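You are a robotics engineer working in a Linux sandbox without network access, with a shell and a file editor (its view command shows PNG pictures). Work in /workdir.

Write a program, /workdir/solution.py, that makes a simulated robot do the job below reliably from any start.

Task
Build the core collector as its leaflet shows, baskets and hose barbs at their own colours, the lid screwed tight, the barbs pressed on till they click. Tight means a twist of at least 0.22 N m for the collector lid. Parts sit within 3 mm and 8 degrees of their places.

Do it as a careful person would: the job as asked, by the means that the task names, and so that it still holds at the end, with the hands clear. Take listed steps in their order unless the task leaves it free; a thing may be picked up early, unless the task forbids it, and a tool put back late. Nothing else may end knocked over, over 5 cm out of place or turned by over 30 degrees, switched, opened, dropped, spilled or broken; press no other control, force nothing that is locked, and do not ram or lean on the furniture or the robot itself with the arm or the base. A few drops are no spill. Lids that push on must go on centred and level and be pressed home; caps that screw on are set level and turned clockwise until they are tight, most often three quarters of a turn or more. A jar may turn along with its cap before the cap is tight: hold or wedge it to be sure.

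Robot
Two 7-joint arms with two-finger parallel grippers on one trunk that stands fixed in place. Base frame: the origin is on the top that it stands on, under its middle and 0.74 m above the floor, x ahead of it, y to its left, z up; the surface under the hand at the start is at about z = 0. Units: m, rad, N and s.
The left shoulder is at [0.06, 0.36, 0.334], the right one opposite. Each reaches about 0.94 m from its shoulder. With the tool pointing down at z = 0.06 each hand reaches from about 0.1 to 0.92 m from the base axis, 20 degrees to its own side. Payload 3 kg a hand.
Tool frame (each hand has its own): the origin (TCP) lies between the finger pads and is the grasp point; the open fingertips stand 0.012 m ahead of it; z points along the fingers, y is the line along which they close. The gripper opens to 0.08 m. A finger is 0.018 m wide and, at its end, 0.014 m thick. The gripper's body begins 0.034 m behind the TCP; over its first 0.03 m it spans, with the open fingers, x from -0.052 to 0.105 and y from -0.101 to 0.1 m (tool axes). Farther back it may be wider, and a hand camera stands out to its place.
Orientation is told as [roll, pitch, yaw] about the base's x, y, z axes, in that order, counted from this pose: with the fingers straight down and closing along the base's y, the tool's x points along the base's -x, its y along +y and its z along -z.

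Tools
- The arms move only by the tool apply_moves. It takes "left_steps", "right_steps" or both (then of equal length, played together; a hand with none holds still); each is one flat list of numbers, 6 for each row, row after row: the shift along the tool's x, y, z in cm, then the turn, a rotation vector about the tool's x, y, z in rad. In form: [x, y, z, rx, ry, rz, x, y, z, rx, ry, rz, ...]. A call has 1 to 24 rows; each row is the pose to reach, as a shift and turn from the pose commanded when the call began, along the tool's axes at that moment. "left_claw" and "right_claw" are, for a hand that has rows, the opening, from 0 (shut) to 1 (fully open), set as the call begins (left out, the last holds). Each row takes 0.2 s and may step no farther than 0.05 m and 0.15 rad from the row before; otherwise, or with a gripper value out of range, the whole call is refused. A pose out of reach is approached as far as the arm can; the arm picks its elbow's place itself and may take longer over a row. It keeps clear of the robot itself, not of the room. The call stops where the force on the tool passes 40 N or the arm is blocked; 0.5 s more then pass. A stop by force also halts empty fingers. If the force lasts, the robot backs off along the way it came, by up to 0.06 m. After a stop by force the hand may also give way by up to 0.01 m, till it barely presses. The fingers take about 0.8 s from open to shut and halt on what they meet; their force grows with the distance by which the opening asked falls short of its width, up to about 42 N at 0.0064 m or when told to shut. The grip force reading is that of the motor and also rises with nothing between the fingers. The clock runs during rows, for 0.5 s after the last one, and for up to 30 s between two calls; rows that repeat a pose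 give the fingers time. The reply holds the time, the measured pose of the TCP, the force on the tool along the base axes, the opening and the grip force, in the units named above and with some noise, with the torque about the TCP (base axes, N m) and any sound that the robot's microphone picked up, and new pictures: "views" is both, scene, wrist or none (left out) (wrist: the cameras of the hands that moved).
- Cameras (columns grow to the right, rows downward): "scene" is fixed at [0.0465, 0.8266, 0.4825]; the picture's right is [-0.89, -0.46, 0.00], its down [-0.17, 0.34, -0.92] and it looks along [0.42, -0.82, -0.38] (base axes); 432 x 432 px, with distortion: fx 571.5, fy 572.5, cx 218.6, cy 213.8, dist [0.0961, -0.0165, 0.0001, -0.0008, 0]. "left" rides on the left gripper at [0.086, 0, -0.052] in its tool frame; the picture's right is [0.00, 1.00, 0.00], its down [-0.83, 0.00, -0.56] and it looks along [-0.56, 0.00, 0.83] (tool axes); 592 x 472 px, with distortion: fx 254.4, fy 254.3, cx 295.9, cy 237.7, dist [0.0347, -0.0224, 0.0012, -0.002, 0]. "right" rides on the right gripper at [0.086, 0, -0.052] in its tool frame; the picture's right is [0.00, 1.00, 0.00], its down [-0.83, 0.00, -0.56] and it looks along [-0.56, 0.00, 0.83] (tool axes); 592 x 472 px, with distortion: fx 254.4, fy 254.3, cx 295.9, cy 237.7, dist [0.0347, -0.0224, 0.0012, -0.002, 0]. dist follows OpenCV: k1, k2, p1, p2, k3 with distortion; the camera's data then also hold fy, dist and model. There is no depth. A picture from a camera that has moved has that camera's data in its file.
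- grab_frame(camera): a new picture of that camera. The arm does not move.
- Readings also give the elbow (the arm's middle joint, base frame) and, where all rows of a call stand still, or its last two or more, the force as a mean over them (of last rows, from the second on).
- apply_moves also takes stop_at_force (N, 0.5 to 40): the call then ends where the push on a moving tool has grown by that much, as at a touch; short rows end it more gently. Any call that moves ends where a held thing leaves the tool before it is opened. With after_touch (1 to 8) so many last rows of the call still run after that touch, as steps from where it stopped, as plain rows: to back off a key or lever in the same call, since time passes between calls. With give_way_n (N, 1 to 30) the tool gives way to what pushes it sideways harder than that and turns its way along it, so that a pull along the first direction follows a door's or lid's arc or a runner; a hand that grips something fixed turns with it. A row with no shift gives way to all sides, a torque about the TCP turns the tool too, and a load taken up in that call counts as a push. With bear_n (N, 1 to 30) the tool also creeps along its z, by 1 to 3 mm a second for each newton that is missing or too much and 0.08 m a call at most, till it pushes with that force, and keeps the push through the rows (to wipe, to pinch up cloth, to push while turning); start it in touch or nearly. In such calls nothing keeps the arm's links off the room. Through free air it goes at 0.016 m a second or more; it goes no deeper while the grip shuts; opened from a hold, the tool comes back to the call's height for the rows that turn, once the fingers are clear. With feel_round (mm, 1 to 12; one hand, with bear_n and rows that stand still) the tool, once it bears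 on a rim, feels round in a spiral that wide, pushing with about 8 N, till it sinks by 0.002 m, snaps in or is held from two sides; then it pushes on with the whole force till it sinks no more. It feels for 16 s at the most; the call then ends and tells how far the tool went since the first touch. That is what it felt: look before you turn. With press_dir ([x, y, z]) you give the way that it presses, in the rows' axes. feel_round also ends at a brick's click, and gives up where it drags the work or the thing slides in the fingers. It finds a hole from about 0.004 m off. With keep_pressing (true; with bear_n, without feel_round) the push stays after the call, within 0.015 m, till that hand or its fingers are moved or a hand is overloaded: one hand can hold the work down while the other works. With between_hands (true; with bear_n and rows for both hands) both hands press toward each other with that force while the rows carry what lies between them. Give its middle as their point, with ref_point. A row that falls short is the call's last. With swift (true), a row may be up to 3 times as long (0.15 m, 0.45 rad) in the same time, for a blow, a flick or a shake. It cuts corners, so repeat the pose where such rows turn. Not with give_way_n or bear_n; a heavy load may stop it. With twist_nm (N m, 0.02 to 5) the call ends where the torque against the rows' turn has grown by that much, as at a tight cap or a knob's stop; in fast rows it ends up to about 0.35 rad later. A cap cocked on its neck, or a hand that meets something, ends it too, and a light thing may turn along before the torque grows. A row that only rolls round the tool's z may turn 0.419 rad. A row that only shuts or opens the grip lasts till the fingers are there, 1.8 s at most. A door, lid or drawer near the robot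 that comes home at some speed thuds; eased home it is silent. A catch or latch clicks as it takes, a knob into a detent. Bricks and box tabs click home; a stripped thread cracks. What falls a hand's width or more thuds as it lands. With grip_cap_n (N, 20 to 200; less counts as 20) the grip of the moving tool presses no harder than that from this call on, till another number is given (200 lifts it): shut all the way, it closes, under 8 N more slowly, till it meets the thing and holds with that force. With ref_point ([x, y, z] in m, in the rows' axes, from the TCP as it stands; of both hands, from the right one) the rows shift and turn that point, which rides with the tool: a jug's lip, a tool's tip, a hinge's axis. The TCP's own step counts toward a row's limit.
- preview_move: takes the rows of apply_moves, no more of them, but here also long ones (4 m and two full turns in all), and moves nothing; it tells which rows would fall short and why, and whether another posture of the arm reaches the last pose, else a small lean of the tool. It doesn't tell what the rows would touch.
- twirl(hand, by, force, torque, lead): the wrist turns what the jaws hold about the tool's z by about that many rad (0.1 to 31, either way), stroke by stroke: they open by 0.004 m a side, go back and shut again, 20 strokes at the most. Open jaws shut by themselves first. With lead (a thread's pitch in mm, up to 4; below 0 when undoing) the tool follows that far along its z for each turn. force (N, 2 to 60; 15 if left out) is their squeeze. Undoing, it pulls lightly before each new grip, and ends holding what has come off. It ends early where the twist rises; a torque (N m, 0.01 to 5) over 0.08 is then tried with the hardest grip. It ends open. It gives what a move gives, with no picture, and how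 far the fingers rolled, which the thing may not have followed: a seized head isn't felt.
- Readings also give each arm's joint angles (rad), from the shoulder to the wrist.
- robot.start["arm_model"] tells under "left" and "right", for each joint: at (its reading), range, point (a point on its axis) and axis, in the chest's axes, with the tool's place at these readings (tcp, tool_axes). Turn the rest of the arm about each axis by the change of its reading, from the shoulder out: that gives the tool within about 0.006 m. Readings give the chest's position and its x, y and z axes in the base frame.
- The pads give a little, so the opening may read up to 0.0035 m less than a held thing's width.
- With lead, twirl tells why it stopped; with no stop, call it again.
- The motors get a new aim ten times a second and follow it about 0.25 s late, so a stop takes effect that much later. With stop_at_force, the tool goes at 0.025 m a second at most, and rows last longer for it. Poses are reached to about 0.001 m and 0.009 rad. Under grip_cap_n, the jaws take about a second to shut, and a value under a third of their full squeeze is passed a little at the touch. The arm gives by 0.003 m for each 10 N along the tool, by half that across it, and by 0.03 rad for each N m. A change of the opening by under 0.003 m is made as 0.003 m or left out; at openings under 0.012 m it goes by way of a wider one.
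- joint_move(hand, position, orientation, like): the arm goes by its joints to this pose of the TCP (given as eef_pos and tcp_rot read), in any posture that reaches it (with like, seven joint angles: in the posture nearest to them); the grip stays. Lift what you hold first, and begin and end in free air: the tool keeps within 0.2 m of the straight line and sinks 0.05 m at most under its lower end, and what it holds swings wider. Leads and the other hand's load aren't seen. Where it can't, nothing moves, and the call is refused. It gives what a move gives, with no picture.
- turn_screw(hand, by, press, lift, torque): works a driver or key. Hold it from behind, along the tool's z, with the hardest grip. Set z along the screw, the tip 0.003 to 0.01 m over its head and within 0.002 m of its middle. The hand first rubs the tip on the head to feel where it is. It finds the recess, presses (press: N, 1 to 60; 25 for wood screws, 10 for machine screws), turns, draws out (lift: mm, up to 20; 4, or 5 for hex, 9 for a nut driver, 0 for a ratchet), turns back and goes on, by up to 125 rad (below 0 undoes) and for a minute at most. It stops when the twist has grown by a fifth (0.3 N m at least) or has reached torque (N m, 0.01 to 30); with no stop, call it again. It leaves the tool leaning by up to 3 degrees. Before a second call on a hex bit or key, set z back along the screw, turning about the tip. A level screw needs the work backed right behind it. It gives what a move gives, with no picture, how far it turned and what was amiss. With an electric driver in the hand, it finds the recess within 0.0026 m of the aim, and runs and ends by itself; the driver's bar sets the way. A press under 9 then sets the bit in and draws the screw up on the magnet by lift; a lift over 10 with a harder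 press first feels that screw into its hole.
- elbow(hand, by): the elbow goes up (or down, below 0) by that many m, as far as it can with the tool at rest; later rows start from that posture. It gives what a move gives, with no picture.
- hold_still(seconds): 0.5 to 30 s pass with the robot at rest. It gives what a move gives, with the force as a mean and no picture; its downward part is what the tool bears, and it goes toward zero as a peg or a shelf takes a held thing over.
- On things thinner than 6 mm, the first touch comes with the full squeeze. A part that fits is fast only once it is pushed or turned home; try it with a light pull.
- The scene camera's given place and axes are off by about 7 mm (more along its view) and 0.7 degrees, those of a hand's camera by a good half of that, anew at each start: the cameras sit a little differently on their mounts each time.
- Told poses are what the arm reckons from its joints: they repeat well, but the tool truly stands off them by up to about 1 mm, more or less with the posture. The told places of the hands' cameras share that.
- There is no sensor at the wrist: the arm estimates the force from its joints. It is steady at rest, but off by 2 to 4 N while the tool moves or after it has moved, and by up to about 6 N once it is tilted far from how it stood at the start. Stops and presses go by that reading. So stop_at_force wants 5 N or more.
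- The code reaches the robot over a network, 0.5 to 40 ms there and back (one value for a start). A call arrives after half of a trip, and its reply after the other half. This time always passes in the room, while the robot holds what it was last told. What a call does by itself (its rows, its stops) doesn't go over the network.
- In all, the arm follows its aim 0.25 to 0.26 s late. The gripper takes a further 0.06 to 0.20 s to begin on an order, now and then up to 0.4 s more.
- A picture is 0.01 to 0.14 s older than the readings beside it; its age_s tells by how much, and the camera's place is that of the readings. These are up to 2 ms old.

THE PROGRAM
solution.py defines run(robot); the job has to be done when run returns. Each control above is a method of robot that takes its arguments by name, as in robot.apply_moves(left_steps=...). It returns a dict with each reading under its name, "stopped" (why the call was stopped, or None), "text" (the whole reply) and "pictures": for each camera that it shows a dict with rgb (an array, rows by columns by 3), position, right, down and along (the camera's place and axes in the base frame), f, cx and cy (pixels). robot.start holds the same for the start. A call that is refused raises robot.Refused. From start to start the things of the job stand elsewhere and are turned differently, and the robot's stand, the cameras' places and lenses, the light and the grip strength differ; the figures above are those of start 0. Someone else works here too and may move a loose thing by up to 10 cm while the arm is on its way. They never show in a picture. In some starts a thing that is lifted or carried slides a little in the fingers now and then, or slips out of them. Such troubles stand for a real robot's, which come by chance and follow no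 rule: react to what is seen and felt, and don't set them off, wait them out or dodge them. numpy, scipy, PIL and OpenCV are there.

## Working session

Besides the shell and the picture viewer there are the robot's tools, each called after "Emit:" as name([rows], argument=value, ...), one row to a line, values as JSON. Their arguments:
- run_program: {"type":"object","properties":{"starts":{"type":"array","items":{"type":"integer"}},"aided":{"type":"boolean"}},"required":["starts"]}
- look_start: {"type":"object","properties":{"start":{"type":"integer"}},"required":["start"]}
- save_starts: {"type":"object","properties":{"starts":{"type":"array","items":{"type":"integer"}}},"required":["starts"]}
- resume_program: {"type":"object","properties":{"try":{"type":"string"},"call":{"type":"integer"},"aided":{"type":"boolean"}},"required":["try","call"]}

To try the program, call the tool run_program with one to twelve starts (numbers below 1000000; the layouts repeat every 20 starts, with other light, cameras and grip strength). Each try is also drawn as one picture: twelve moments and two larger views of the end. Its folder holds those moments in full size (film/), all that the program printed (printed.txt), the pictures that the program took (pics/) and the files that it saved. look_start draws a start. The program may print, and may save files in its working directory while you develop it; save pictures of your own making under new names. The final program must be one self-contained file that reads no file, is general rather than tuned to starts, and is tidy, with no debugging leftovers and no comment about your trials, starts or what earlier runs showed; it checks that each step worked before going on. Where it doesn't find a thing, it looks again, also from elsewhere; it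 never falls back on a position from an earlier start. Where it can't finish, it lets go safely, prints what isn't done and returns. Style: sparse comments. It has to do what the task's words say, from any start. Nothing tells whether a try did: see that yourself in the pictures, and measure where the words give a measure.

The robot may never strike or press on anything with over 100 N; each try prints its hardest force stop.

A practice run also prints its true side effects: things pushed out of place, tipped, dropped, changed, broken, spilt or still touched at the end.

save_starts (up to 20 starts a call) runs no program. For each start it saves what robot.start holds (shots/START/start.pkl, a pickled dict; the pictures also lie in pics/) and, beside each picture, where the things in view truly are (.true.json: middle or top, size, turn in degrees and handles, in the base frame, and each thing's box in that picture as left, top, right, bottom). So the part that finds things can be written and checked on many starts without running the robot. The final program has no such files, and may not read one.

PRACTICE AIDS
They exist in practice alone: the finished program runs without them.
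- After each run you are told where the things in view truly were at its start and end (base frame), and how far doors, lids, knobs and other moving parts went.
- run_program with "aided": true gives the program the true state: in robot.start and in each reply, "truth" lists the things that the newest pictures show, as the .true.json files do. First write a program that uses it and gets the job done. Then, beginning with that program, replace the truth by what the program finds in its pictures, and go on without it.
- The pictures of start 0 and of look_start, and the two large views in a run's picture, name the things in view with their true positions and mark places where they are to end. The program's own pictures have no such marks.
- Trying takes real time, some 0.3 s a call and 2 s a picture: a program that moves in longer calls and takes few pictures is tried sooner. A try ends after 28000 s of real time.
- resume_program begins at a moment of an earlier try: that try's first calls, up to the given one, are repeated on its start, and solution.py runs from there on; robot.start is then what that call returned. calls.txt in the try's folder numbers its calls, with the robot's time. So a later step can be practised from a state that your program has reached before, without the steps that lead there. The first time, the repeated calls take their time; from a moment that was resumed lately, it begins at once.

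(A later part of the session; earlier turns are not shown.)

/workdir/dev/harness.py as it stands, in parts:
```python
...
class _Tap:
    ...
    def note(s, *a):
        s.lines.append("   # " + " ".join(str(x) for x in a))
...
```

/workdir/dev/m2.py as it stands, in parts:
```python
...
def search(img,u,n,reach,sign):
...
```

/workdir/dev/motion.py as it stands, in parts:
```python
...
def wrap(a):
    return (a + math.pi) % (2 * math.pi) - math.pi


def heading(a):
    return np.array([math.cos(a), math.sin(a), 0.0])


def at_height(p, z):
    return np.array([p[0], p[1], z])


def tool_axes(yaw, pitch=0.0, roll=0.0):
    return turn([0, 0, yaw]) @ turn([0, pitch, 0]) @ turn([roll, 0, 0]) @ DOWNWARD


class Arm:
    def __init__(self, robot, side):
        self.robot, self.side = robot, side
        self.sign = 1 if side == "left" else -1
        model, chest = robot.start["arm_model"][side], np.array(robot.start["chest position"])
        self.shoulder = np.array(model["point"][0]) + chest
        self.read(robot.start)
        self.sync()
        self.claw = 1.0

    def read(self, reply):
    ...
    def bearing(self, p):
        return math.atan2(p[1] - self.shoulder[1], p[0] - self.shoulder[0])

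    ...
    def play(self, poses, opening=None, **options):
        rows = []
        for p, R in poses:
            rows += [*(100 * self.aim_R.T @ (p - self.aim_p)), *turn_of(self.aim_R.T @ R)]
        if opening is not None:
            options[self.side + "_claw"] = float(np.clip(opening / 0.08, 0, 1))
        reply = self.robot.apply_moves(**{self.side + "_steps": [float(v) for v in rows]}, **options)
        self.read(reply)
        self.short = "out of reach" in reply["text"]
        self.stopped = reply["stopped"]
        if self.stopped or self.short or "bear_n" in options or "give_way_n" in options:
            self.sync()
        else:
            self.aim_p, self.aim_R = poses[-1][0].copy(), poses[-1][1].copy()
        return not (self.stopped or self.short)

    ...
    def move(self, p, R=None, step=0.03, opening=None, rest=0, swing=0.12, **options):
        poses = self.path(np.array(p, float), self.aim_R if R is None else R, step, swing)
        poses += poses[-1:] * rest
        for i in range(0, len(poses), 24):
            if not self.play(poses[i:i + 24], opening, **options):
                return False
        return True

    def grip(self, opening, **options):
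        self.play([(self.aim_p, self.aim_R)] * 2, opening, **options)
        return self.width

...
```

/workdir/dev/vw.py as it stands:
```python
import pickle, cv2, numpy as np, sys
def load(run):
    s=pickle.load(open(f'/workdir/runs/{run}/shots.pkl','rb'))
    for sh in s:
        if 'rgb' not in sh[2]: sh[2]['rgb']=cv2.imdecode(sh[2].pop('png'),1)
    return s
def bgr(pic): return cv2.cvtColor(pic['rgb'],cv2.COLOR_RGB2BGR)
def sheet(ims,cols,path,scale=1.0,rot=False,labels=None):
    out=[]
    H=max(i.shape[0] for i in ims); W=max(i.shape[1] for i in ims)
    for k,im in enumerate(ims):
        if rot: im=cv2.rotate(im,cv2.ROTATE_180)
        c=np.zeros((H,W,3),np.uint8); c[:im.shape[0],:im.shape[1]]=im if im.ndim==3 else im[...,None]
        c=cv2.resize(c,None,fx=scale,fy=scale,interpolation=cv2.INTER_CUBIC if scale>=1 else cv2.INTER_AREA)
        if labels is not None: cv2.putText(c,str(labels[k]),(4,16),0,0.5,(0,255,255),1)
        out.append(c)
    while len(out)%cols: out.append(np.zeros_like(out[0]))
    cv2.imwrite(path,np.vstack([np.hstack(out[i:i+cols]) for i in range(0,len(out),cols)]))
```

```bash
cd /workdir && grep -v picture runs/006_start3/log.txt | sed -e 's/apply_moves //' -e "s/'name': '[a-z ]*', //" -e "s/'size': \[[^]]*\], //" | cut -c1-330 | sed -n '12,110p'
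```

```text
      > left joints allow a turn about the tool's z of: [4.538, -2.967]
9 t11.5 left rows11 {} p[0.3297, 0.7004, 0.3192] r[-0.002, -0.002, 0.9] F[0.4, 0.1, -0.1] M[0.0, -0.01, -0.07] w0.08 g0.1 q[-0.4, -0.4, -0.5, 2.5, -0.2, 1.0, 0.1]
      > left joints allow a turn about the tool's z of: [4.363, -2.094]
10 t15.2 right rows16 {'right_claw': 0.625} p[0.2591, 0.1781, 0.1296] r[0.0, 0.003, 1.22] F[-0.9, -0.7, 0.5] M[0.13, -0.12, 0.07] w0.05 g0.2 q[0.7, 0.4, 0.5, 2.1, -0.3, 0.7, 0.2]
      > right joints allow a turn about the tool's z of: [2.443, -4.363]
12 t16.2 right rows2 {'right_claw': 0.625} p[0.2595, 0.1779, 0.1298] r[0.0, 0.002, 1.218] F[-1.0, -0.7, 0.6] M[0.13, -0.12, 0.07] w0.05 g0.1 q[0.7, 0.4, 0.5, 2.1, -0.3, 0.7, 0.2]
      > right joints allow a turn about the tool's z of: [2.443, -4.363]
14 t17.8 right rows5 {} p[0.2597, 0.1784, 0.0566] r[0.002, 0.003, 1.218] F[0.6, 0.9, -0.3] M[0.0, 0.17, 0.11] w0.05 g0.1 q[0.8, 0.6, 0.4, 2.1, -0.5, 0.5, 0.3]
      > right joints allow a turn about the tool's z of: [2.618, -4.363]
   # sieve disc {'centre': [0.259, 0.178, 0.019], 'yaw': -66.0, 'tilt': 0, 'foot_top_z': [0.008, 0.03]}
16 t19.4 right rows5 {} p[0.2597, 0.178, 0.0264] r[0.002, 0.002, 1.218] F[-0.4, 0.0, -0.9] M[0.1, -0.1, 0.2] w0.05 g0.1 q[0.8, 0.7, 0.4, 2.1, -0.5, 0.5, 0.3]
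      > right joints allow a turn about the tool's z of: [2.618, -4.363]
18 t20.8 right rows2 {'right_claw': 0.0} p[0.2596, 0.1781, 0.0265] r[0.0, 0.002, 1.218] F[-0.6, 0.1, -1.0] M[0.09, -0.12, 0.2] w0.0215 g40.1 q[0.8, 0.7, 0.4, 2.1, -0.5, 0.5, 0.3]
      > right joints allow a turn about the tool's z of: [2.618, -4.363]
   # sieve disc {'centre': [0.26, 0.178, 0.019], 'yaw': -66.0, 'tilt': 0, 'foot_top_z': [0.008, 0.03]}
20 t22.8 right rows7 {} p[0.2595, 0.1783, 0.1298] r[0.0, 0.003, 1.218] F[-0.9, 0.6, -2.8] M[0.11, 0.06, 0.04] w0.0215 g40.1 q[0.7, 0.4, 0.5, 2.1, -0.3, 0.7, 0.2]
      > right joints allow a turn about the tool's z of: [2.443, -4.363]
   # sieve disc {'centre': [0.26, 0.178, 0.123], 'yaw': -66.0, 'tilt': 0, 'foot_top_z': [0.111, 0.134]}
22 t24.6 right rows6 {} p[0.271, -0.0003, 0.1304] r[0.003, -0.005, 1.044] F[-0.4, 1.1, -0.8] M[-0.12, 0.07, 0.11] w0.0215 g40.2 q[0.5, 0.0, 0.6, 2.7, -0.0, 0.4, 0.0]
      > right joints allow a turn about the tool's z of: [1.92, -3.665]
23 t26.1 right rows5 {} p[0.27, 0.0002, 0.0949] r[0.002, -0.002, 1.044] F[0.5, 1.5, -1.2] M[-0.23, 0.12, 0.23] w0.0215 g40.3 q[0.5, 0.2, 0.5, 2.7, -0.2, 0.3, 0.2]
      > right joints allow a turn about the tool's z of: [2.094, -4.363]
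   # sieve disc {'centre': [0.27, 0.0, 0.088], 'yaw': -76.0, 'tilt': 0, 'foot_top_z': [0.076, 0.099]}
25 t30.1 right rows19 {'stop_at_force': 8} p[0.2703, 0.0008, 0.0382] r[0.002, -0.002, 1.044] F[-0.1, 0.1, 2.4] M[-0.31, -0.02, -0.12] w0.0217 g40.1 q[0.6, 0.3, 0.3, 2.6, -0.5, 0.2, 0.4]
      > right joints allow a turn about the tool's z of: [2.967, -4.538] | stopped in row 17 (right hand): the force on the tool changed by as much as was asked; the commanded pose now lies on the row's line, as far along as the tool got
   # sieve disc {'centre': [0.27, 0.0, 0.031], 'yaw': -76.0, 'tilt': 0, 'foot_top_z': [0.02, 0.042]}
27 t31.3 right rows2 {'right_claw': 0.4375} p[0.2703, 0.0008, 0.0381] r[0.002, -0.002, 1.044] F[1.1, 0.7, -0.1] M[-0.18, 0.05, -0.07] w0.0346 g0.1 q[0.6, 0.3, 0.3, 2.6, -0.5, 0.2, 0.4]
      > right joints allow a turn about the tool's z of: [2.967, -4.538]
28 t33.5 right rows8 {} p[0.27, -0.0004, 0.1297] r[0.002, -0.002, 1.044] F[-0.2, -0.2, -1.1] M[0.04, -0.03, 0.04] w0.0346 g0.1 q[0.4, 0.0, 0.6, 2.7, -0.0, 0.4, 0.0]
      > right joints allow a turn about the tool's z of: [1.92, -3.665]
   # sieve disc {'centre': [0.27, 0.0, 0.031], 'yaw': -76.0, 'tilt': 0, 'foot_top_z': [0.02, 0.042]}
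   # basket carousel {'centre': [0.415, 0.215, 0.02], 'yaw': -55.0, 'tilt': 0, 'foot_top_z': [0.008, 0.031]}
30 t36.0 right rows10 {'right_claw': 0.625} p[0.4155, 0.2141, 0.1295] r[0.002, 0.004, 1.316] F[-1.6, 0.2, -1.0] M[-0.03, -0.18, -0.03] w0.0496 g0.1 q[0.6, 0.7, 0.5, 1.7, -0.4, 0.9, -0.1]
      > right joints allow a turn about the tool's z of: [2.793, -3.84]
32 t37.0 right rows2 {'right_claw': 0.625} p[0.4155, 0.214, 0.1298] r[0.002, 0.002, 1.316] F[-1.5, 0.1, -1.0] M[-0.02, -0.17, -0.02] w0.0496 g0.2 q[0.6, 0.7, 0.5, 1.7, -0.4, 0.9, -0.1]
      > right joints allow a turn about the tool's z of: [2.793, -3.84]
34 t38.6 right rows5 {} p[0.4153, 0.2141, 0.0566] r[0.002, 0.002, 1.316] F[0.3, -1.5, 0.6] M[0.13, 0.0, 0.02] w0.0496 g0.1 q[0.7, 0.8, 0.4, 1.7, -0.4, 0.8, -0.0]
      > right joints allow a turn about the tool's z of: [2.793, -3.84]
   # basket carousel {'centre': [0.415, 0.215, 0.02], 'yaw': -55.0, 'tilt': 0, 'foot_top_z': [0.008, 0.031]}
36 t40.2 right rows5 {} p[0.4155, 0.2137, 0.0263] r[0.002, 0.002, 1.316] F[1.0, 0.6, 1.1] M[0.07, 0.13, 0.21] w0.0496 g0.1 q[0.7, 0.9, 0.4, 1.6, -0.5, 0.7, -0.0]
      > right joints allow a turn about the tool's z of: [2.793, -3.84]
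38 t41.6 right rows2 {'right_claw': 0.0} p[0.4156, 0.2137, 0.0264] r[0.002, 0.002, 1.323] F[0.8, 1.2, 1.9] M[0.03, 0.1, 0.19] w0.0213 g40.2 q[0.7, 0.9, 0.4, 1.6, -0.5, 0.7, -0.0]
      > right joints allow a turn about the tool's z of: [2.793, -3.84]
   # basket carousel {'centre': [0.417, 0.215, 0.02], 'yaw': -55.0, 'tilt': 0, 'foot_top_z': [0.008, 0.031]}
40 t43.6 right rows7 {} p[0.4157, 0.2143, 0.1292] r[0.002, 0.003, 1.323] F[-0.1, 0.3, -1.5] M[0.01, -0.03, 0.11] w0.0213 g40.3 q[0.6, 0.7, 0.5, 1.7, -0.4, 0.9, -0.1]
      > right joints allow a turn about the tool's z of: [2.793, -3.84]
   # basket carousel {'centre': [0.417, 0.215, 0.122], 'yaw': -55.0, 'tilt': 0, 'foot_top_z': [0.111, 0.134]}
42 t46.0 right rows9 {} p[0.2705, -0.0008, 0.1301] r[-0.002, 0.004, 0.709] F[0.1, 2.1, -1.3] M[-0.13, 0.16, 0.08] w0.0213 g39.6 q[0.5, 0.0, 0.5, 2.7, -0.0, 0.5, 0.4]
      > right joints allow a turn about the tool's z of: [1.571, -4.014]
43 t47.5 right rows5 {} p[0.2698, -0.0001, 0.0946] r[-0.002, 0.004, 0.71] F[-2.4, 0.4, -0.8] M[-0.06, -0.22, -0.02] w0.0213 g40.0 q[0.5, 0.1, 0.5, 2.7, -0.2, 0.4, 0.5]
      > right joints allow a turn about the tool's z of: [1.745, -4.712]
   # basket carousel {'centre': [0.271, 0.001, 0.088], 'yaw': -90.0, 'tilt': 0, 'foot_top_z': [0.076, 0.1]}
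45 t49.0 right rows19 {'stop_at_force': 8} p[0.2698, -0.0008, 0.0848] r[0.0, 0.005, 0.71] F[-2.6, 0.6, 0.3] M[0.1, -0.17, 0.03] w0.0213 g40.0 q[0.6, 0.2, 0.4, 2.7, -0.2, 0.3, 0.5]
      > right joints allow a turn about the tool's z of: [1.745, -4.712] | stopped in row 4 (right hand): the force on the tool changed by as much as was asked; the commanded pose now lies on the row's line, as far along as the tool got
   # basket carousel {'centre': [0.271, 0.0, 0.078], 'yaw': -90.0, 'tilt': 0, 'foot_top_z': [0.066, 0.09]}
47 t50.2 right rows2 {'right_claw': 0.4375} p[0.2698, -0.0008, 0.0847] r[-0.002, 0.004, 0.71] F[-1.3, 0.1, -0.2] M[0.09, -0.19, 0.03] w0.0352 g0.1 q[0.6, 0.2, 0.4, 2.7, -0.2, 0.3, 0.5]
      > right joints allow a turn about the tool's z of: [1.745, -4.712]
48 t51.7 right rows5 {} p[0.2697, 0.0004, 0.13] r[-0.002, 0.004, 0.71] F[-1.6, -0.2, -1.9] M[0.24, 0.02, -0.03] w0.0352 g0.0 q[0.5, 0.0, 0.5, 2.7, -0.0, 0.5, 0.4]
      > right joints allow a turn about the tool's z of: [1.571, -4.014]
   # basket carousel {'centre': [0.27, 0.0, 0.054], 'yaw': -90.0, 'tilt': 0, 'foot_top_z': [0.042, 0.065]}
50 t54.1 right rows9 {'right_claw': 0.4375} p[0.4334, -0.1051, 0.131] r[-0.007, 0.003, 1.573] F[-1.7, 2.0, 0.3] M[-0.19, -0.2, -0.1] w0.0352 g0.0 q[0.2, 0.1, 0.3, 2.6, -0.1, 0.5, -0.9]
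      > right joints allow a turn about the tool's z of: [2.967, -2.793]
52 t55.1 right rows2 {'right_claw': 0.4375} p[0.4332, -0.1049, 0.1311] r[-0.009, 0.003, 1.571] F[-1.7, 2.0, 0.2] M[-0.2, -0.2, -0.11] w0.0352 g0.1 q[0.2, 0.1, 0.3, 2.6, -0.1, 0.5, -0.9]
      > right joints allow a turn about the tool's z of: [2.967, -2.793]
54 t56.5 right rows4 {} p[0.4334, -0.1045, 0.0778] r[-0.009, 0.002, 1.571] F[0.0, -0.2, -0.3] M[0.07, -0.02, 0.17] w0.0352 g0.1 q[0.3, 0.3, 0.3, 2.5, -0.2, 0.3, -0.8]
      > right joints allow a turn about the tool's z of: [3.84, -3.491]
   # yellow core basket {'centre': [0.433, -0.105, 0.031], 'yaw': 97.0, 'tilt': 0, 'foot_top_z': [0.008, 0.054]}
56 t58.1 right rows5 {} p[0.4334, -0.1044, 0.0478] r[-0.009, 0.002, 1.571] F[-1.6, -0.3, -0.8] M[0.2, -0.17, 0.1] w0.0352 g0.1 q[0.3, 0.4, 0.2, 2.5, -0.3, 0.3, -0.7]
      > right joints allow a turn about the tool's z of: [3.84, -3.491]
58 t59.5 right rows2 {'right_claw': 0.0} p[0.4334, -0.1043, 0.0478] r[-0.004, 0.0, 1.571] F[-1.0, -0.2, -0.9] M[0.15, -0.07, 0.13] w0.0167 g40.3 q[0.3, 0.4, 0.2, 2.5, -0.3, 0.3, -0.8]
      > right joints allow a turn about the tool's z of: [3.84, -3.491]
   # yellow core basket {'centre': [0.434, -0.105, 0.031], 'yaw': 98.0, 'tilt': 0, 'foot_top_z': [0.008, 0.054]}
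60 t61.3 right rows6 {} p[0.4336, -0.1042, 0.1307] r[-0.004, 0.0, 1.571] F[-1.2, -1.1, -1.0] M[0.24, -0.14, -0.02] w0.0167 g39.9 q[0.2, 0.1, 0.4, 2.6, -0.1, 0.5, -0.9]
      > right joints allow a turn about the tool's z of: [2.967, -2.793]
   # yellow core basket {'centre': [0.433, -0.105, 0.114], 'yaw': 98.0, 'tilt': 0, 'foot_top_z': [0.091, 0.137]}
62 t63.3 right rows7 {} p[0.2993, 0.0176, 0.1308] r[-0.003, -0.002, 2.094] F[0.4, -0.4, -1.5] M[0.25, -0.04, -0.03] w0.0167 g39.9 q[0.4, 0.1, 0.6, 2.6, -0.1, 0.5, -1.0]
      > right joints allow a turn about the tool's z of: [3.142, -3.316]
63 t64.8 right rows5 {} p[0.2992, 0.0173, 0.095] r[-0.002, -0.002, 2.094] F[-1.1, 0.6, 0.7] M[-0.09, -0.23, 0.04] w0.0167 g40.2 q[0.5, 0.2, 0.5, 2.6, -0.3, 0.4, -0.9]
      > right joints allow a turn about the tool's z of: [3.142, -3.316]
   # yellow core basket {'centre': [0.299, 0.017, 0.079], 'yaw': 128.0, 'tilt': 0, 'foot_top_z': [0.056, 0.102]}
65 t67.3 right rows14 {'stop_at_force': 6} p[0.2997, 0.0177, 0.0665] r[-0.003, -0.002, 2.094] F[-1.5, 0.4, 0.1] M[0.09, -0.23, 0.14] w0.0167 g39.6 q[0.5, 0.3, 0.4, 2.5, -0.4, 0.3, -0.8]
      > right joints allow a turn about the tool's z of: [3.84, -3.316] | stopped in row 9 (right hand): the force on the tool changed by as much as was asked; the commanded pose now lies on the row's line, as far along as the tool got
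   # yellow core basket {'centre': [0.3, 0.017, 0.05], 'yaw': 128.0, 'tilt': 0, 'foot_top_z': [0.027, 0.073]}
67 t68.9 right rows2 {'right_claw': 0.35} p[0.3006, 0.0186, 0.0673] r[-0.005, -0.002, 2.092] F[0.5, 2.2, 0.7] M[0.03, -0.27, 0.02] w0.0274 g0.1 q[0.5, 0.3, 0.4, 2.5, -0.4, 0.3, -0.8]
      > right joints allow a turn about the tool's z of: [3.84, -3.316]
68 t70.6 right rows6 {} p[0.2992, 0.0171, 0.1301] r[-0.003, -0.002, 2.094] F[-1.3, 0.7, -0.9] M[0.13, -0.06, -0.17] w0.0277 g0.1 q[0.4, 0.1, 0.6, 2.6, -0.1, 0.5, -1.0]
      > right joints allow a turn about the tool's z of: [3.142, -3.316]
   # yellow core basket {'centre': [0.299, 0.018, 0.047], 'yaw': 129.0, 'tilt': 0, 'foot_top_z': [0.024, 0.07]}
70 t72.4 right rows6 {'right_claw': 0.4375} p[0.3902, 0.0993, 0.1302] r[-0.002, 0.004, 1.571] F[-0.8, 0.0, 0.1] M[0.03, -0.06, -0.03] w0.0348 g0.1 q[0.5, 0.4, 0.4, 2.2, -0.3, 0.6, -0.4]
      > right joints allow a turn about the tool's z of: [3.316, -3.665]
72 t73.4 right rows2 {'right_claw': 0.4375} p[0.39, 0.0993, 0.1303] r[-0.002, 0.002, 1.571] F[-0.8, 0.0, 0.1] M[0.03, -0.06, -0.03] w0.0348 g0.1 q[0.5, 0.4, 0.4, 2.2, -0.3, 0.6, -0.4]
      > right joints allow a turn about the tool's z of: [3.316, -3.665]
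74 t74.8 right rows4 {} p[0.3896, 0.0996, 0.0769] r[-0.002, 0.002, 1.573] F[-0.9, 0.7, 0.4] M[-0.17, -0.1, 0.04] w0.0348 g0.1 q[0.6, 0.5, 0.4, 2.1, -0.3, 0.5, -0.4]
      > right joints allow a turn about the tool's z of: [3.316, -3.665]
   # orange core basket {'centre': [0.39, 0.1, 0.031], 'yaw': -90.0, 'tilt': 0, 'foot_top_z': [0.008, 0.054]}
76 t76.4 right rows5 {} p[0.39, 0.0995, 0.0468] r[-0.002, 0.002, 1.573] F[-1.2, 0.4, 1.4] M[0.05, -0.1, 0.0] w0.0348 g0.0 q[0.6, 0.6, 0.3, 2.1, -0.4, 0.5, -0.4]
      > right joints allow a turn about the tool's z of: [3.316, -3.665]
78 t77.8 right rows2 {'right_claw': 0.0} p[0.39, 0.0995, 0.0468] r[-0.002, 0.002, 1.571] F[-1.2, 0.3, 1.4] M[0.05, -0.11, -0.01] w0.0169 g39.7 q[0.6, 0.6, 0.3, 2.1, -0.4, 0.5, -0.4]
      > right joints allow a turn about the tool's z of: [3.316, -3.665]
```

View /workdir/runs/006_start3/film.png

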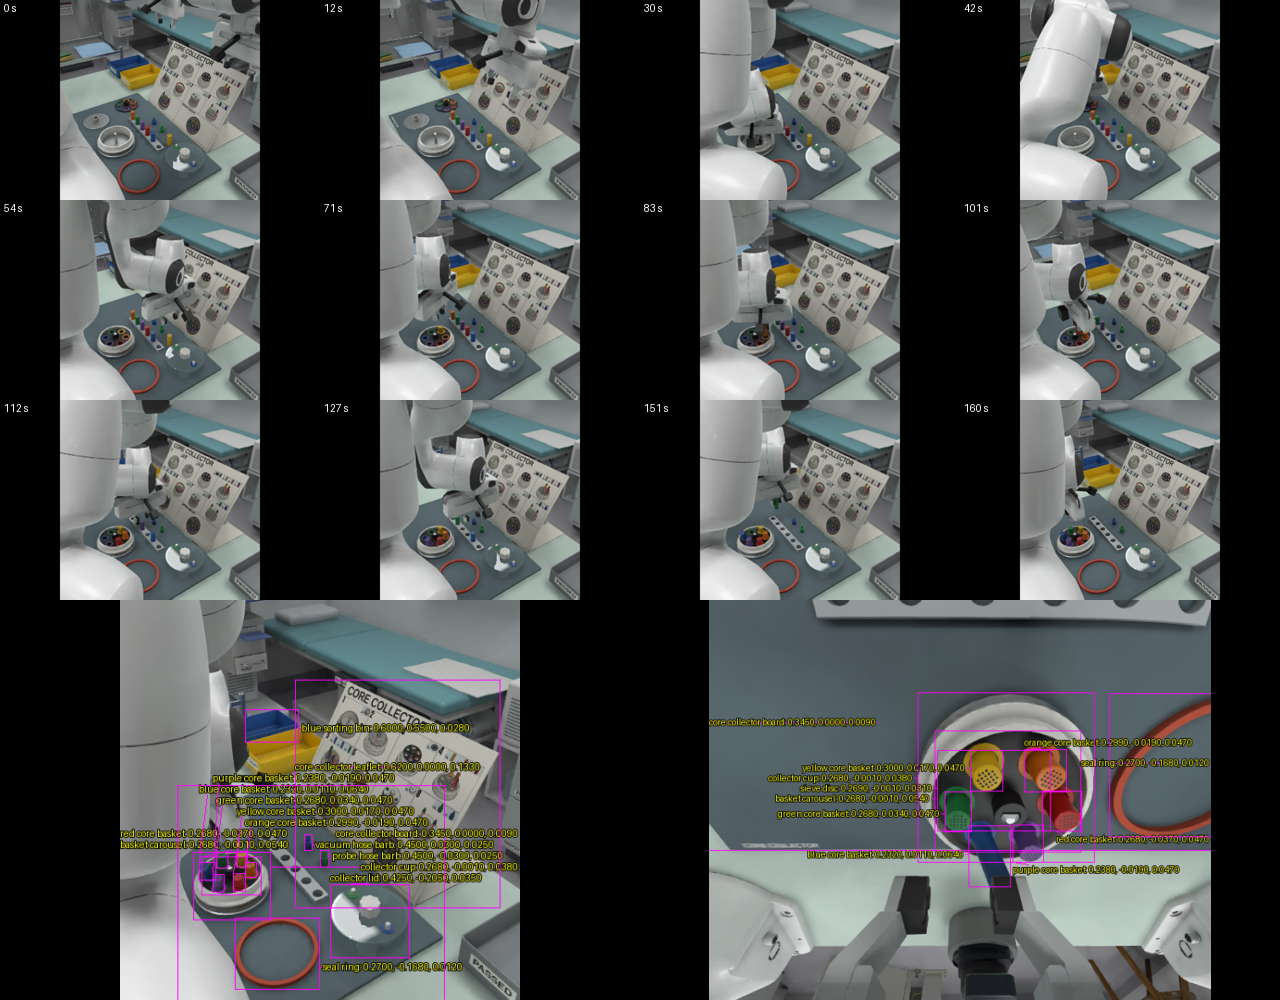

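```bash
cd /workdir && cat > dev/lg.py <<'EOF'
import sys,re
run=sys.argv[1]; a=int(sys.argv[2]) if len(sys.argv)>2 else 0; b=int(sys.argv[3]) if len(sys.argv)>3 else 10**9
pat=sys.argv[4] if len(sys.argv)>4 else None
n=0
for l in open(f'/workdir/runs/{run}/log.txt'):
    m=re.match(r'(\d+) ',l)
    if m: n=int(m.group(1))
    if not a<=n<=b: continue
    l=l.rstrip().replace('apply_moves ','').replace(', ',',').replace("'","").replace('{} ','').replace('right','R').replace('left','L')
    l=re.sub(r"\w joints allow a turn about the tools z of: \[[^]]*\]( \| )?",'',l)
    l=re.sub(r"name: [a-z ]*,|size: \[[^]]*\],",'',l)
    l=l.replace('the force on the tool changed by as much as was asked; the commanded pose now lies on the rows line,as far along as the tool got','TOUCH')
    if l.strip()=='>': continue
    if pat and not re.search(pat,l): continue
    print(l[:420])
EOF
python3 dev/lg.py 006_start3 79 200 'stop|#|>'; python3 dev/lg.py 006_start3 136 152
```

```text
   # orange core basket {centre: [0.39,0.1,0.031],yaw: -90.0,tilt: 0,foot_top_z: [0.008,0.054]}
   # orange core basket {centre: [0.39,0.1,0.114],yaw: -90.0,tilt: 0,foot_top_z: [0.091,0.137]}
   # orange core basket {centre: [0.3,-0.016,0.079],yaw: -120.0,tilt: 0,foot_top_z: [0.056,0.102]}
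85 t85.1 R rows14 {stop_at_force: 6} p[0.2996,-0.0167,0.0664] r[-0.007,0.0,1.047] F[-0.8,-0.3,-0.1] M[-0.07,-0.15,0.14] w0.0169 g39.9 q[0.6,0.2,0.3,2.6,-0.3,0.3,0.1]
      > stops so far: 1,the hardest at 40 N | stopped in row 9 (R hand): the force on the tool passed its limit at 40 N (the readings are from after the stop); the commanded pose is now the measured one
   # orange core basket {centre: [0.3,-0.016,0.051],yaw: -120.0,tilt: 0,foot_top_z: [0.028,0.074]}
      > stops so far: 1,the hardest at 40 N
      > stops so far: 1,the hardest at 40 N
   # orange core basket {centre: [0.299,-0.018,0.047],yaw: -116.0,tilt: 0,foot_top_z: [0.024,0.07]}
      > stops so far: 1,the hardest at 40 N
      > stops so far: 1,the hardest at 40 N
      > stops so far: 1,the hardest at 40 N
   # red core basket {centre: [0.39,-0.02,0.031],yaw: -90.0,tilt: 0,foot_top_z: [0.008,0.054]}
      > stops so far: 1,the hardest at 40 N
      > stops so far: 1,the hardest at 40 N
   # red core basket {centre: [0.39,-0.02,0.031],yaw: -90.0,tilt: 0,foot_top_z: [0.008,0.054]}
      > stops so far: 1,the hardest at 40 N
   # red core basket {centre: [0.39,-0.021,0.114],yaw: -90.0,tilt: 0,foot_top_z: [0.091,0.137]}
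      > stops so far: 1,the hardest at 40 N
      > stops so far: 1,the hardest at 40 N
   # red core basket {centre: [0.269,-0.034,0.08],yaw: 0.0,tilt: 0,foot_top_z: [0.057,0.103]}
105 t103.8 R rows14 {stop_at_force: 6} p[0.2704,-0.0341,0.0846] r[0.0,0.002,-3.141] F[-0.2,0.6,1.1] M[-0.1,-0.01,0.04] w0.0169 g39.9 q[0.4,0.1,0.5,2.8,-0.3,0.3,-2.0]
      > stops so far: 1,the hardest at 40 N | stopped in row 5 (R hand): TOUCH
   # red core basket {centre: [0.27,-0.035,0.069],yaw: 0.0,tilt: 0,foot_top_z: [0.046,0.092]}
      > stops so far: 1,the hardest at 40 N
      > stops so far: 1,the hardest at 40 N
   # red core basket {centre: [0.268,-0.036,0.048],yaw: 11.0,tilt: 9,foot_top_z: [0.023,0.072]}
      > stops so far: 1,the hardest at 40 N
      > stops so far: 1,the hardest at 40 N
      > stops so far: 1,the hardest at 40 N
   # purple core basket {centre: [0.39,0.02,0.031],yaw: -90.0,tilt: 0,foot_top_z: [0.008,0.054]}
      > stops so far: 1,the hardest at 40 N
      > stops so far: 1,the hardest at 40 N
   # purple core basket {centre: [0.39,0.02,0.031],yaw: -90.0,tilt: 0,foot_top_z: [0.008,0.055]}
      > stops so far: 1,the hardest at 40 N
   # purple core basket {centre: [0.39,0.02,0.115],yaw: -90.0,tilt: 0,foot_top_z: [0.091,0.138]}
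      > stops so far: 1,the hardest at 40 N
      > stops so far: 1,the hardest at 40 N
   # purple core basket {centre: [0.24,-0.017,0.08],yaw: -60.0,tilt: 1,foot_top_z: [0.057,0.103]}
125 t122.2 R rows14 {stop_at_force: 6} p[0.2402,-0.0176,0.0843] r[0.0,-0.003,2.093] F[0.0,-0.2,3.2] M[0.02,-0.08,0.11] w0.0169 g40.0 q[0.5,0.1,0.5,2.8,-0.2,0.3,-0.8]
      > stops so far: 1,the hardest at 40 N | stopped in row 5 (R hand): TOUCH
   # purple core basket {centre: [0.24,-0.017,0.069],yaw: -60.0,tilt: 1,foot_top_z: [0.046,0.092]}
      > stops so far: 1,the hardest at 40 N
      > stops so far: 1,the hardest at 40 N
   # purple core basket {centre: [0.237,-0.018,0.048],yaw: -60.0,tilt: 8,foot_top_z: [0.024,0.072]}
      > stops so far: 1,the hardest at 40 N
      > stops so far: 1,the hardest at 40 N
      > stops so far: 1,the hardest at 40 N
   # blue core basket {centre: [0.39,-0.06,0.031],yaw: -90.0,tilt: 0,foot_top_z: [0.008,0.054]}
      > stops so far: 1,the hardest at 40 N
      > stops so far: 1,the hardest at 40 N
   # blue core basket {centre: [0.39,-0.06,0.031],yaw: -90.0,tilt: 0,foot_top_z: [0.008,0.054]}
      > stops so far: 1,the hardest at 40 N
   # blue core basket {centre: [0.39,-0.06,0.114],yaw: -90.0,tilt: 0,foot_top_z: [0.091,0.137]}
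      > stops so far: 1,the hardest at 40 N
      > stops so far: 1,the hardest at 40 N
   # blue core basket {centre: [0.241,0.017,0.079],yaw: -120.0,tilt: 0,foot_top_z: [0.056,0.102]}
145 t138.9 R rows14 {stop_at_force: 6} p[0.2409,0.0183,0.0849] r[-0.002,0.0,1.054] F[0.4,0.8,-0.6] M[-0.09,0.02,-0.01] w0.0169 g39.5 q[0.5,0.2,0.5,2.6,-0.3,0.3,0.3]
      > stops so far: 1,the hardest at 40 N | stopped in row 5 (R hand): TOUCH
   # blue core basket {centre: [0.241,0.018,0.069],yaw: -120.0,tilt: 0,foot_top_z: [0.046,0.092]}
      > stops so far: 1,the hardest at 40 N
      > stops so far: 1,the hardest at 40 N
   # blue core basket {centre: [0.232,0.012,0.064],yaw: -141.0,tilt: 25,foot_top_z: [0.039,0.088]}
      > stops so far: 1,the hardest at 40 N
      > stops so far: 1,the hardest at 40 N
      > stops so far: 1,the hardest at 40 N
   # green core basket {centre: [0.39,0.06,0.031],yaw: -90.0,tilt: 0,foot_top_z: [0.008,0.054]}
      > stops so far: 1,the hardest at 40 N
      > stops so far: 1,the hardest at 40 N
   # green core basket {centre: [0.39,0.06,0.031],yaw: -90.0,tilt: 0,foot_top_z: [0.008,0.054]}
      > stops so far: 1,the hardest at 40 N
   # green core basket {centre: [0.391,0.061,0.114],yaw: -90.0,tilt: 0,foot_top_z: [0.091,0.137]}
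      > stops so far: 1,the hardest at 40 N
      > stops so far: 1,the hardest at 40 N
   # green core basket {centre: [0.268,0.033,0.08],yaw: 0.0,tilt: 0,foot_top_z: [0.056,0.103]}
165 t157.3 R rows14 {stop_at_force: 6} p[0.2697,0.0341,0.0834] r[-0.002,-0.003,3.14] F[-2.0,0.6,-0.6] M[0.25,-0.25,0.05] w0.0169 g39.8 q[0.3,0.3,0.7,2.5,-0.6,0.4,-1.7]
      > stops so far: 1,the hardest at 40 N | stopped in row 5 (R hand): TOUCH
   # green core basket {centre: [0.268,0.034,0.068],yaw: 0.0,tilt: 0,foot_top_z: [0.045,0.091]}
      > stops so far: 1,the hardest at 40 N
      > stops so far: 1,the hardest at 40 N
   # green core basket {centre: [0.268,0.034,0.047],yaw: -1.0,tilt: 0,foot_top_z: [0.024,0.07]}
136 t130.9 R rows5 p[0.3898,-0.0593,0.047] r[0.005,0.002,1.574] F[0.9,-0.1,-1.4] M[-0.14,0.0,0.08] w0.035 g0.1 q[0.4,0.4,0.3,2.5,-0.4,0.3,-0.6]
      > stops so far: 1,the hardest at 40 N
137 picture 59 R at blue core basket
138 t132.3 R rows2 {R_claw: 0.0} p[0.3898,-0.0593,0.0469] r[0.005,0.002,1.574] F[0.8,-0.1,-1.4] M[-0.15,-0.01,0.09] w0.0169 g40.4 q[0.4,0.4,0.3,2.5,-0.4,0.3,-0.6]
      > stops so far: 1,the hardest at 40 N
139 picture 60 R grip blue core basket
   # blue core basket {centre: [0.39,-0.06,0.031],yaw: -90.0,tilt: 0,foot_top_z: [0.008,0.054]}
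140 t134.1 R rows6 p[0.3896,-0.0596,0.1302] r[0.005,0.002,1.574] F[-0.6,0.4,-0.4] M[-0.01,0.0,0.12] w0.0169 g40.4 q[0.3,0.1,0.5,2.6,-0.1,0.5,-0.8]
      > stops so far: 1,the hardest at 40 N
141 picture 61 R held blue core basket
   # blue core basket {centre: [0.39,-0.06,0.114],yaw: -90.0,tilt: 0,foot_top_z: [0.091,0.137]}
142 t135.8 R rows6 p[0.2401,0.0179,0.13] r[-0.003,0.002,1.052] F[-0.3,0.2,-0.6] M[0.02,-0.06,0.08] w0.0169 g39.9 q[0.5,0.0,0.6,2.7,-0.0,0.4,0.1]
      > stops so far: 1,the hardest at 40 N
143 t137.4 R rows5 p[0.2404,0.0178,0.0945] r[-0.002,0.002,1.054] F[0.8,0.1,-0.6] M[-0.06,0.19,0.12] w0.0169 g40.0 q[0.5,0.2,0.6,2.7,-0.3,0.4,0.3]
      > stops so far: 1,the hardest at 40 N
144 picture 62 R over blue core basket
   # blue core basket {centre: [0.241,0.017,0.079],yaw: -120.0,tilt: 0,foot_top_z: [0.056,0.102]}
145 t138.9 R rows14 {stop_at_force: 6} p[0.2409,0.0183,0.0849] r[-0.002,0.0,1.054] F[0.4,0.8,-0.6] M[-0.09,0.02,-0.01] w0.0169 g39.5 q[0.5,0.2,0.5,2.6,-0.3,0.3,0.3]
      > stops so far: 1,the hardest at 40 N | stopped in row 5 (R hand): TOUCH
146 picture 63 R in blue core basket
   # blue core basket {centre: [0.241,0.018,0.069],yaw: -120.0,tilt: 0,foot_top_z: [0.046,0.092]}
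147 t140.1 R rows2 {R_claw: 0.35} p[0.2403,0.0174,0.0846] r[-0.002,0.0,1.054] F[0.7,0.4,-2.0] M[-0.01,0.1,0.01] w0.0279 g0.0 q[0.5,0.2,0.5,2.7,-0.3,0.3,0.3]
      > stops so far: 1,the hardest at 40 N
148 t141.6 R rows5 p[0.24,0.016,0.1301] r[-0.002,0.0,1.054] F[-0.4,-0.2,-1.0] M[0.03,0.04,-0.01] w0.0279 g0.0 q[0.5,0.0,0.6,2.7,-0.0,0.4,0.1]
      > stops so far: 1,the hardest at 40 N
149 picture 64 R done blue core basket
   # blue core basket {centre: [0.232,0.012,0.064],yaw: -141.0,tilt: 25,foot_top_z: [0.039,0.088]}
150 t143.6 R rows7 {R_claw: 0.4375} p[0.3905,0.0586,0.1295] r[0.005,0.0,1.567] F[-0.9,-0.1,-1.5] M[-0.01,-0.17,-0.02] w0.035 g0.0 q[0.4,0.3,0.5,2.3,-0.3,0.6,-0.5]
      > stops so far: 1,the hardest at 40 N
151 picture 65 R hover green core basket
152 t144.6 R rows2 {R_claw: 0.4375} p[0.3901,0.0585,0.1294] r[0.005,0.0,1.565] F[-0.9,0.0,-1.6] M[-0.02,-0.17,-0.01] w0.035 g0.1 q[0.4,0.3,0.5,2.3,-0.3,0.6,-0.5]
      > stops so far: 1,the hardest at 40 N
```

```bash
cd /workdir/dev && cat > sh.py <<'EOF'
from vw import *
run=sys.argv[1]; ids=[int(x) for x in sys.argv[2].split(',')]
cols=int(sys.argv[3]) if len(sys.argv)>3 else 3
k=float(sys.argv[4]) if len(sys.argv)>4 else 1
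box=[int(x) for x in sys.argv[5].split(',')] if len(sys.argv)>5 else [0,0,592,472]
s=load(run)
sheet([bgr(s[i][2])[box[1]:box[3],box[0]:box[2]] for i in ids],cols,'/workdir/v/a.png',scale=k,rot=True,labels=[f'{i} {s[i][0]}' for i in ids])
EOF
python3 sh.py 006_start3 3,4,7,8,10,13,16,17,19,22,26,28 4 1.1 96,30,496,472
```

```text
(no output)
```

View /workdir/v/a.png

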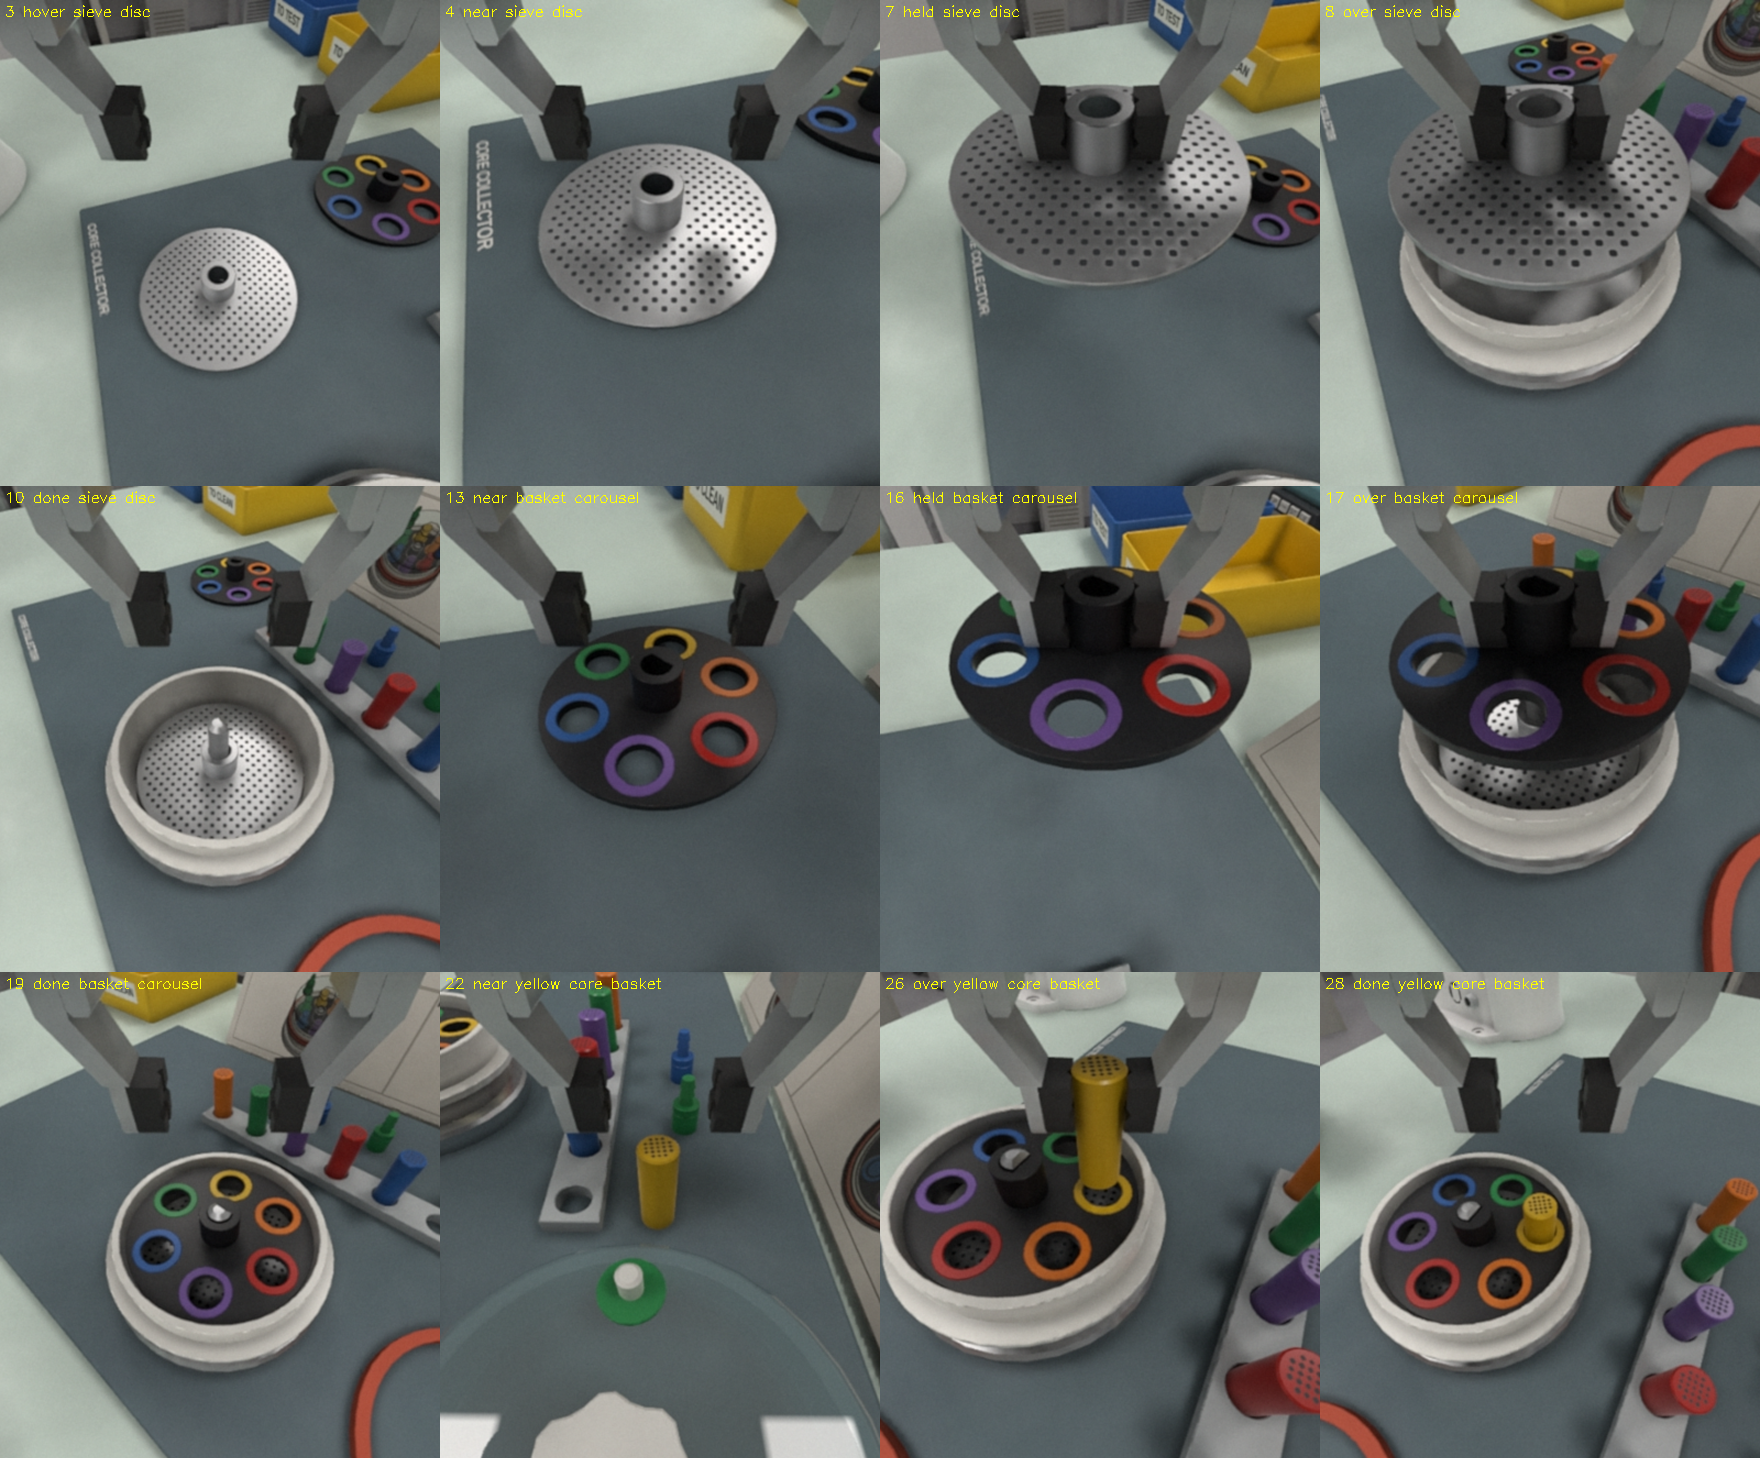

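```bash
cd /workdir && python3 - <<'EOF'
import pickle,numpy as np
for i in range(0,20,3):
    s=pickle.load(open(f'shots/{i}/start.pkl','rb'))
    print(i,s['chest position'],s['arm_model']['left']['point'][0],s['arm_model']['right']['point'][0],s['chest axes'][0])
print(s.keys())
EOF
python3 - <<'EOF'
p='/workdir/dev/motion.py'
s=open(p).read()
s=s.replace('''        model, chest = robot.start["arm_model"][side], np.array(robot.start["chest position"])
        self.shoulder = np.array(model["point"][0]) + chest
''','''        self.shoulder = np.array(robot.start["chest position"]) + [0.06, 0.36 * self.sign, 0.0]
''')
open(p,'w').write(s)
p='/workdir/dev/lg.py'
s=open(p).read()
s=s.replace("    if l.strip()=='>'","    l=re.sub(r'stops so far: \\d+,the hardest at \\d+ N( \\| )?','',l)\n    if l.strip()=='>'")
open(p,'w').write(s)
EOF
cat > dev/e6.py <<'EOF'


def run(robot):
    L, R = Arm(robot, "left"), Arm(robot, "right")
    T = robot.T
    def snap(a, tag):
        robot.tag = tag
        robot.grab_frame(camera=a.side)
    def C(n): return np.array(T[n]["centre"])
    def tell(n): robot.note(n, T[n])
    a = R
    snap(a, "x"); robot.grab_frame(camera="scene")
    cup = C("collector cup")
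    def pick(n, z, yaw, opening, hover=0.13, off=np.zeros(3), **k):
        for _ in range(2):
            a.move(at_height(C(n) + off, hover), tool_axes(yaw), opening=opening, rest=1); snap(a, "hover " + n)
        a.move(at_height(C(n) + off, z + 0.03), step=0.02, rest=1); snap(a, "near " + n); tell(n)
        a.move(at_height(C(n) + off, z), step=0.008, rest=1); snap(a, "at " + n)
        a.grip(0, **k); snap(a, "grip " + n); tell(n)
        a.move(at_height(a.aim_p, hover), step=0.02, rest=1); snap(a, "held " + n); tell(n)
    def down(z, f=8, step=0.0015, **k):
        return a.move(at_height(a.aim_p, z), step=step, stop_at_force=f, **k)
    for col, ang in (("blue", 150), ("green", 90)):
        n = col + " core basket"
        pick(n, 0.049, math.pi / 2, 0.035)
        ang = math.radians(ang)
        hole = C("basket carousel") + 0.035 * heading(ang)
        yaw = min((ang - math.pi / 2, ang + math.pi / 2), key=lambda y: abs(wrap(y - a.bearing(cup) - 0.785)))
        a.move(at_height(hole, 0.13), tool_axes(yaw))
        a.move(at_height(hole, 0.095), step=0.01, rest=1); snap(a, "over " + n); tell(n)
        a.move(at_height(hole + a.p - C(n), 0.091), step=0.01, rest=1); snap(a, "over " + n); tell(n)
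        down(0.06, 6); snap(a, "in " + n); tell(n)
        a.grip(0.028); a.move(at_height(hole, 0.13), step=0.015, rest=1); snap(a, "done " + n); tell(n)
    n = "seal ring"
    yaw = math.pi / 2
    off = 0.062 * heading(0)
    pick(n, 0.0235, yaw, 0.025, off=off)
    cup = C("collector cup")
    d = a.p - C(n)
    a.move(at_height(cup + d, 0.13), rest=1); snap(a, "over " + n); tell(n)
    a.move(at_height(a.aim_p + cup - C(n), 0.08), step=0.01, rest=1); snap(a, "over " + n); tell(n); tell("collector cup")
    a.move(at_height(a.aim_p + cup - C(n), 0.074), step=0.01, rest=1); snap(a, "over " + n); tell(n)
    down(0.055, 6, 0.001); snap(a, "in " + n); tell(n)
    a.grip(0.018); snap(a, "let " + n); tell(n)
    a.move(at_height(a.aim_p, 0.13), step=0.015, rest=1); snap(a, "done " + n); tell(n); robot.grab_frame(camera="scene")
    a.move(at_height(cup, 0.14), rest=1); snap(a, "done " + n); tell(n); tell("collector cup")
EOF
cat dev/motion.py dev/e6.py dev/harness.py > solution.py; sed -n 126,130p runs/006_start3/calls.txt
```

```text
0 [-0.0, 0.0001, 0.3341] [0.06, 0.36, 0.0] [0.06, -0.36, 0.0] [1.0, 0.0, 0.0]
3 [-0.0002, -0.0001, 0.334] [0.06, 0.36, 0.0] [0.06, -0.36, 0.0] [1.0, 0.0, 0.0]
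6 [0.0001, -0.0001, 0.3339] [0.06, 0.36, 0.0] [0.06, -0.36, 0.0] [1.0, 0.0, 0.0]
9 [-0.0001, -0.0, 0.3339] [0.06, 0.36, 0.0] [0.06, -0.36, 0.0] [1.0, 0.0, 0.0]
12 [-0.0001, -0.0001, 0.3338] [0.06, 0.36, 0.0] [0.06, -0.36, 0.0] [1.0, 0.0, 0.0]
15 [0.0001, 0.0001, 0.3339] [0.06, 0.36, 0.0] [0.06, -0.36, 0.0] [1.0, 0.0, 0.0]
18 [0.0, 0.0, 0.3343] [0.06, 0.36, 0.0] [0.06, -0.36, 0.0] [1.0, 0.0, 0.0]
dict_keys(['stopped', 'text', 't', 'left_eef_pos', 'left_tcp_rot', 'left_ft_force', 'left_moment', 'left_width', 'left_grasp_force', 'left_joint angles', 'left_elbow', 'right_eef_pos', 'right_tcp_rot', 'right_ft_force', 'right_moment', 'right_width', 'right_grasp_force', 'right_joint angles', 'right_elbow', 'chest position', 'chest axes', 'pictures', 'arm_model'])
126 122.2 s grab_frame
127 123.4 s apply_moves
128 124.9 s apply_moves
129 125.0 s grab_frame
130 126.9 s apply_moves
```

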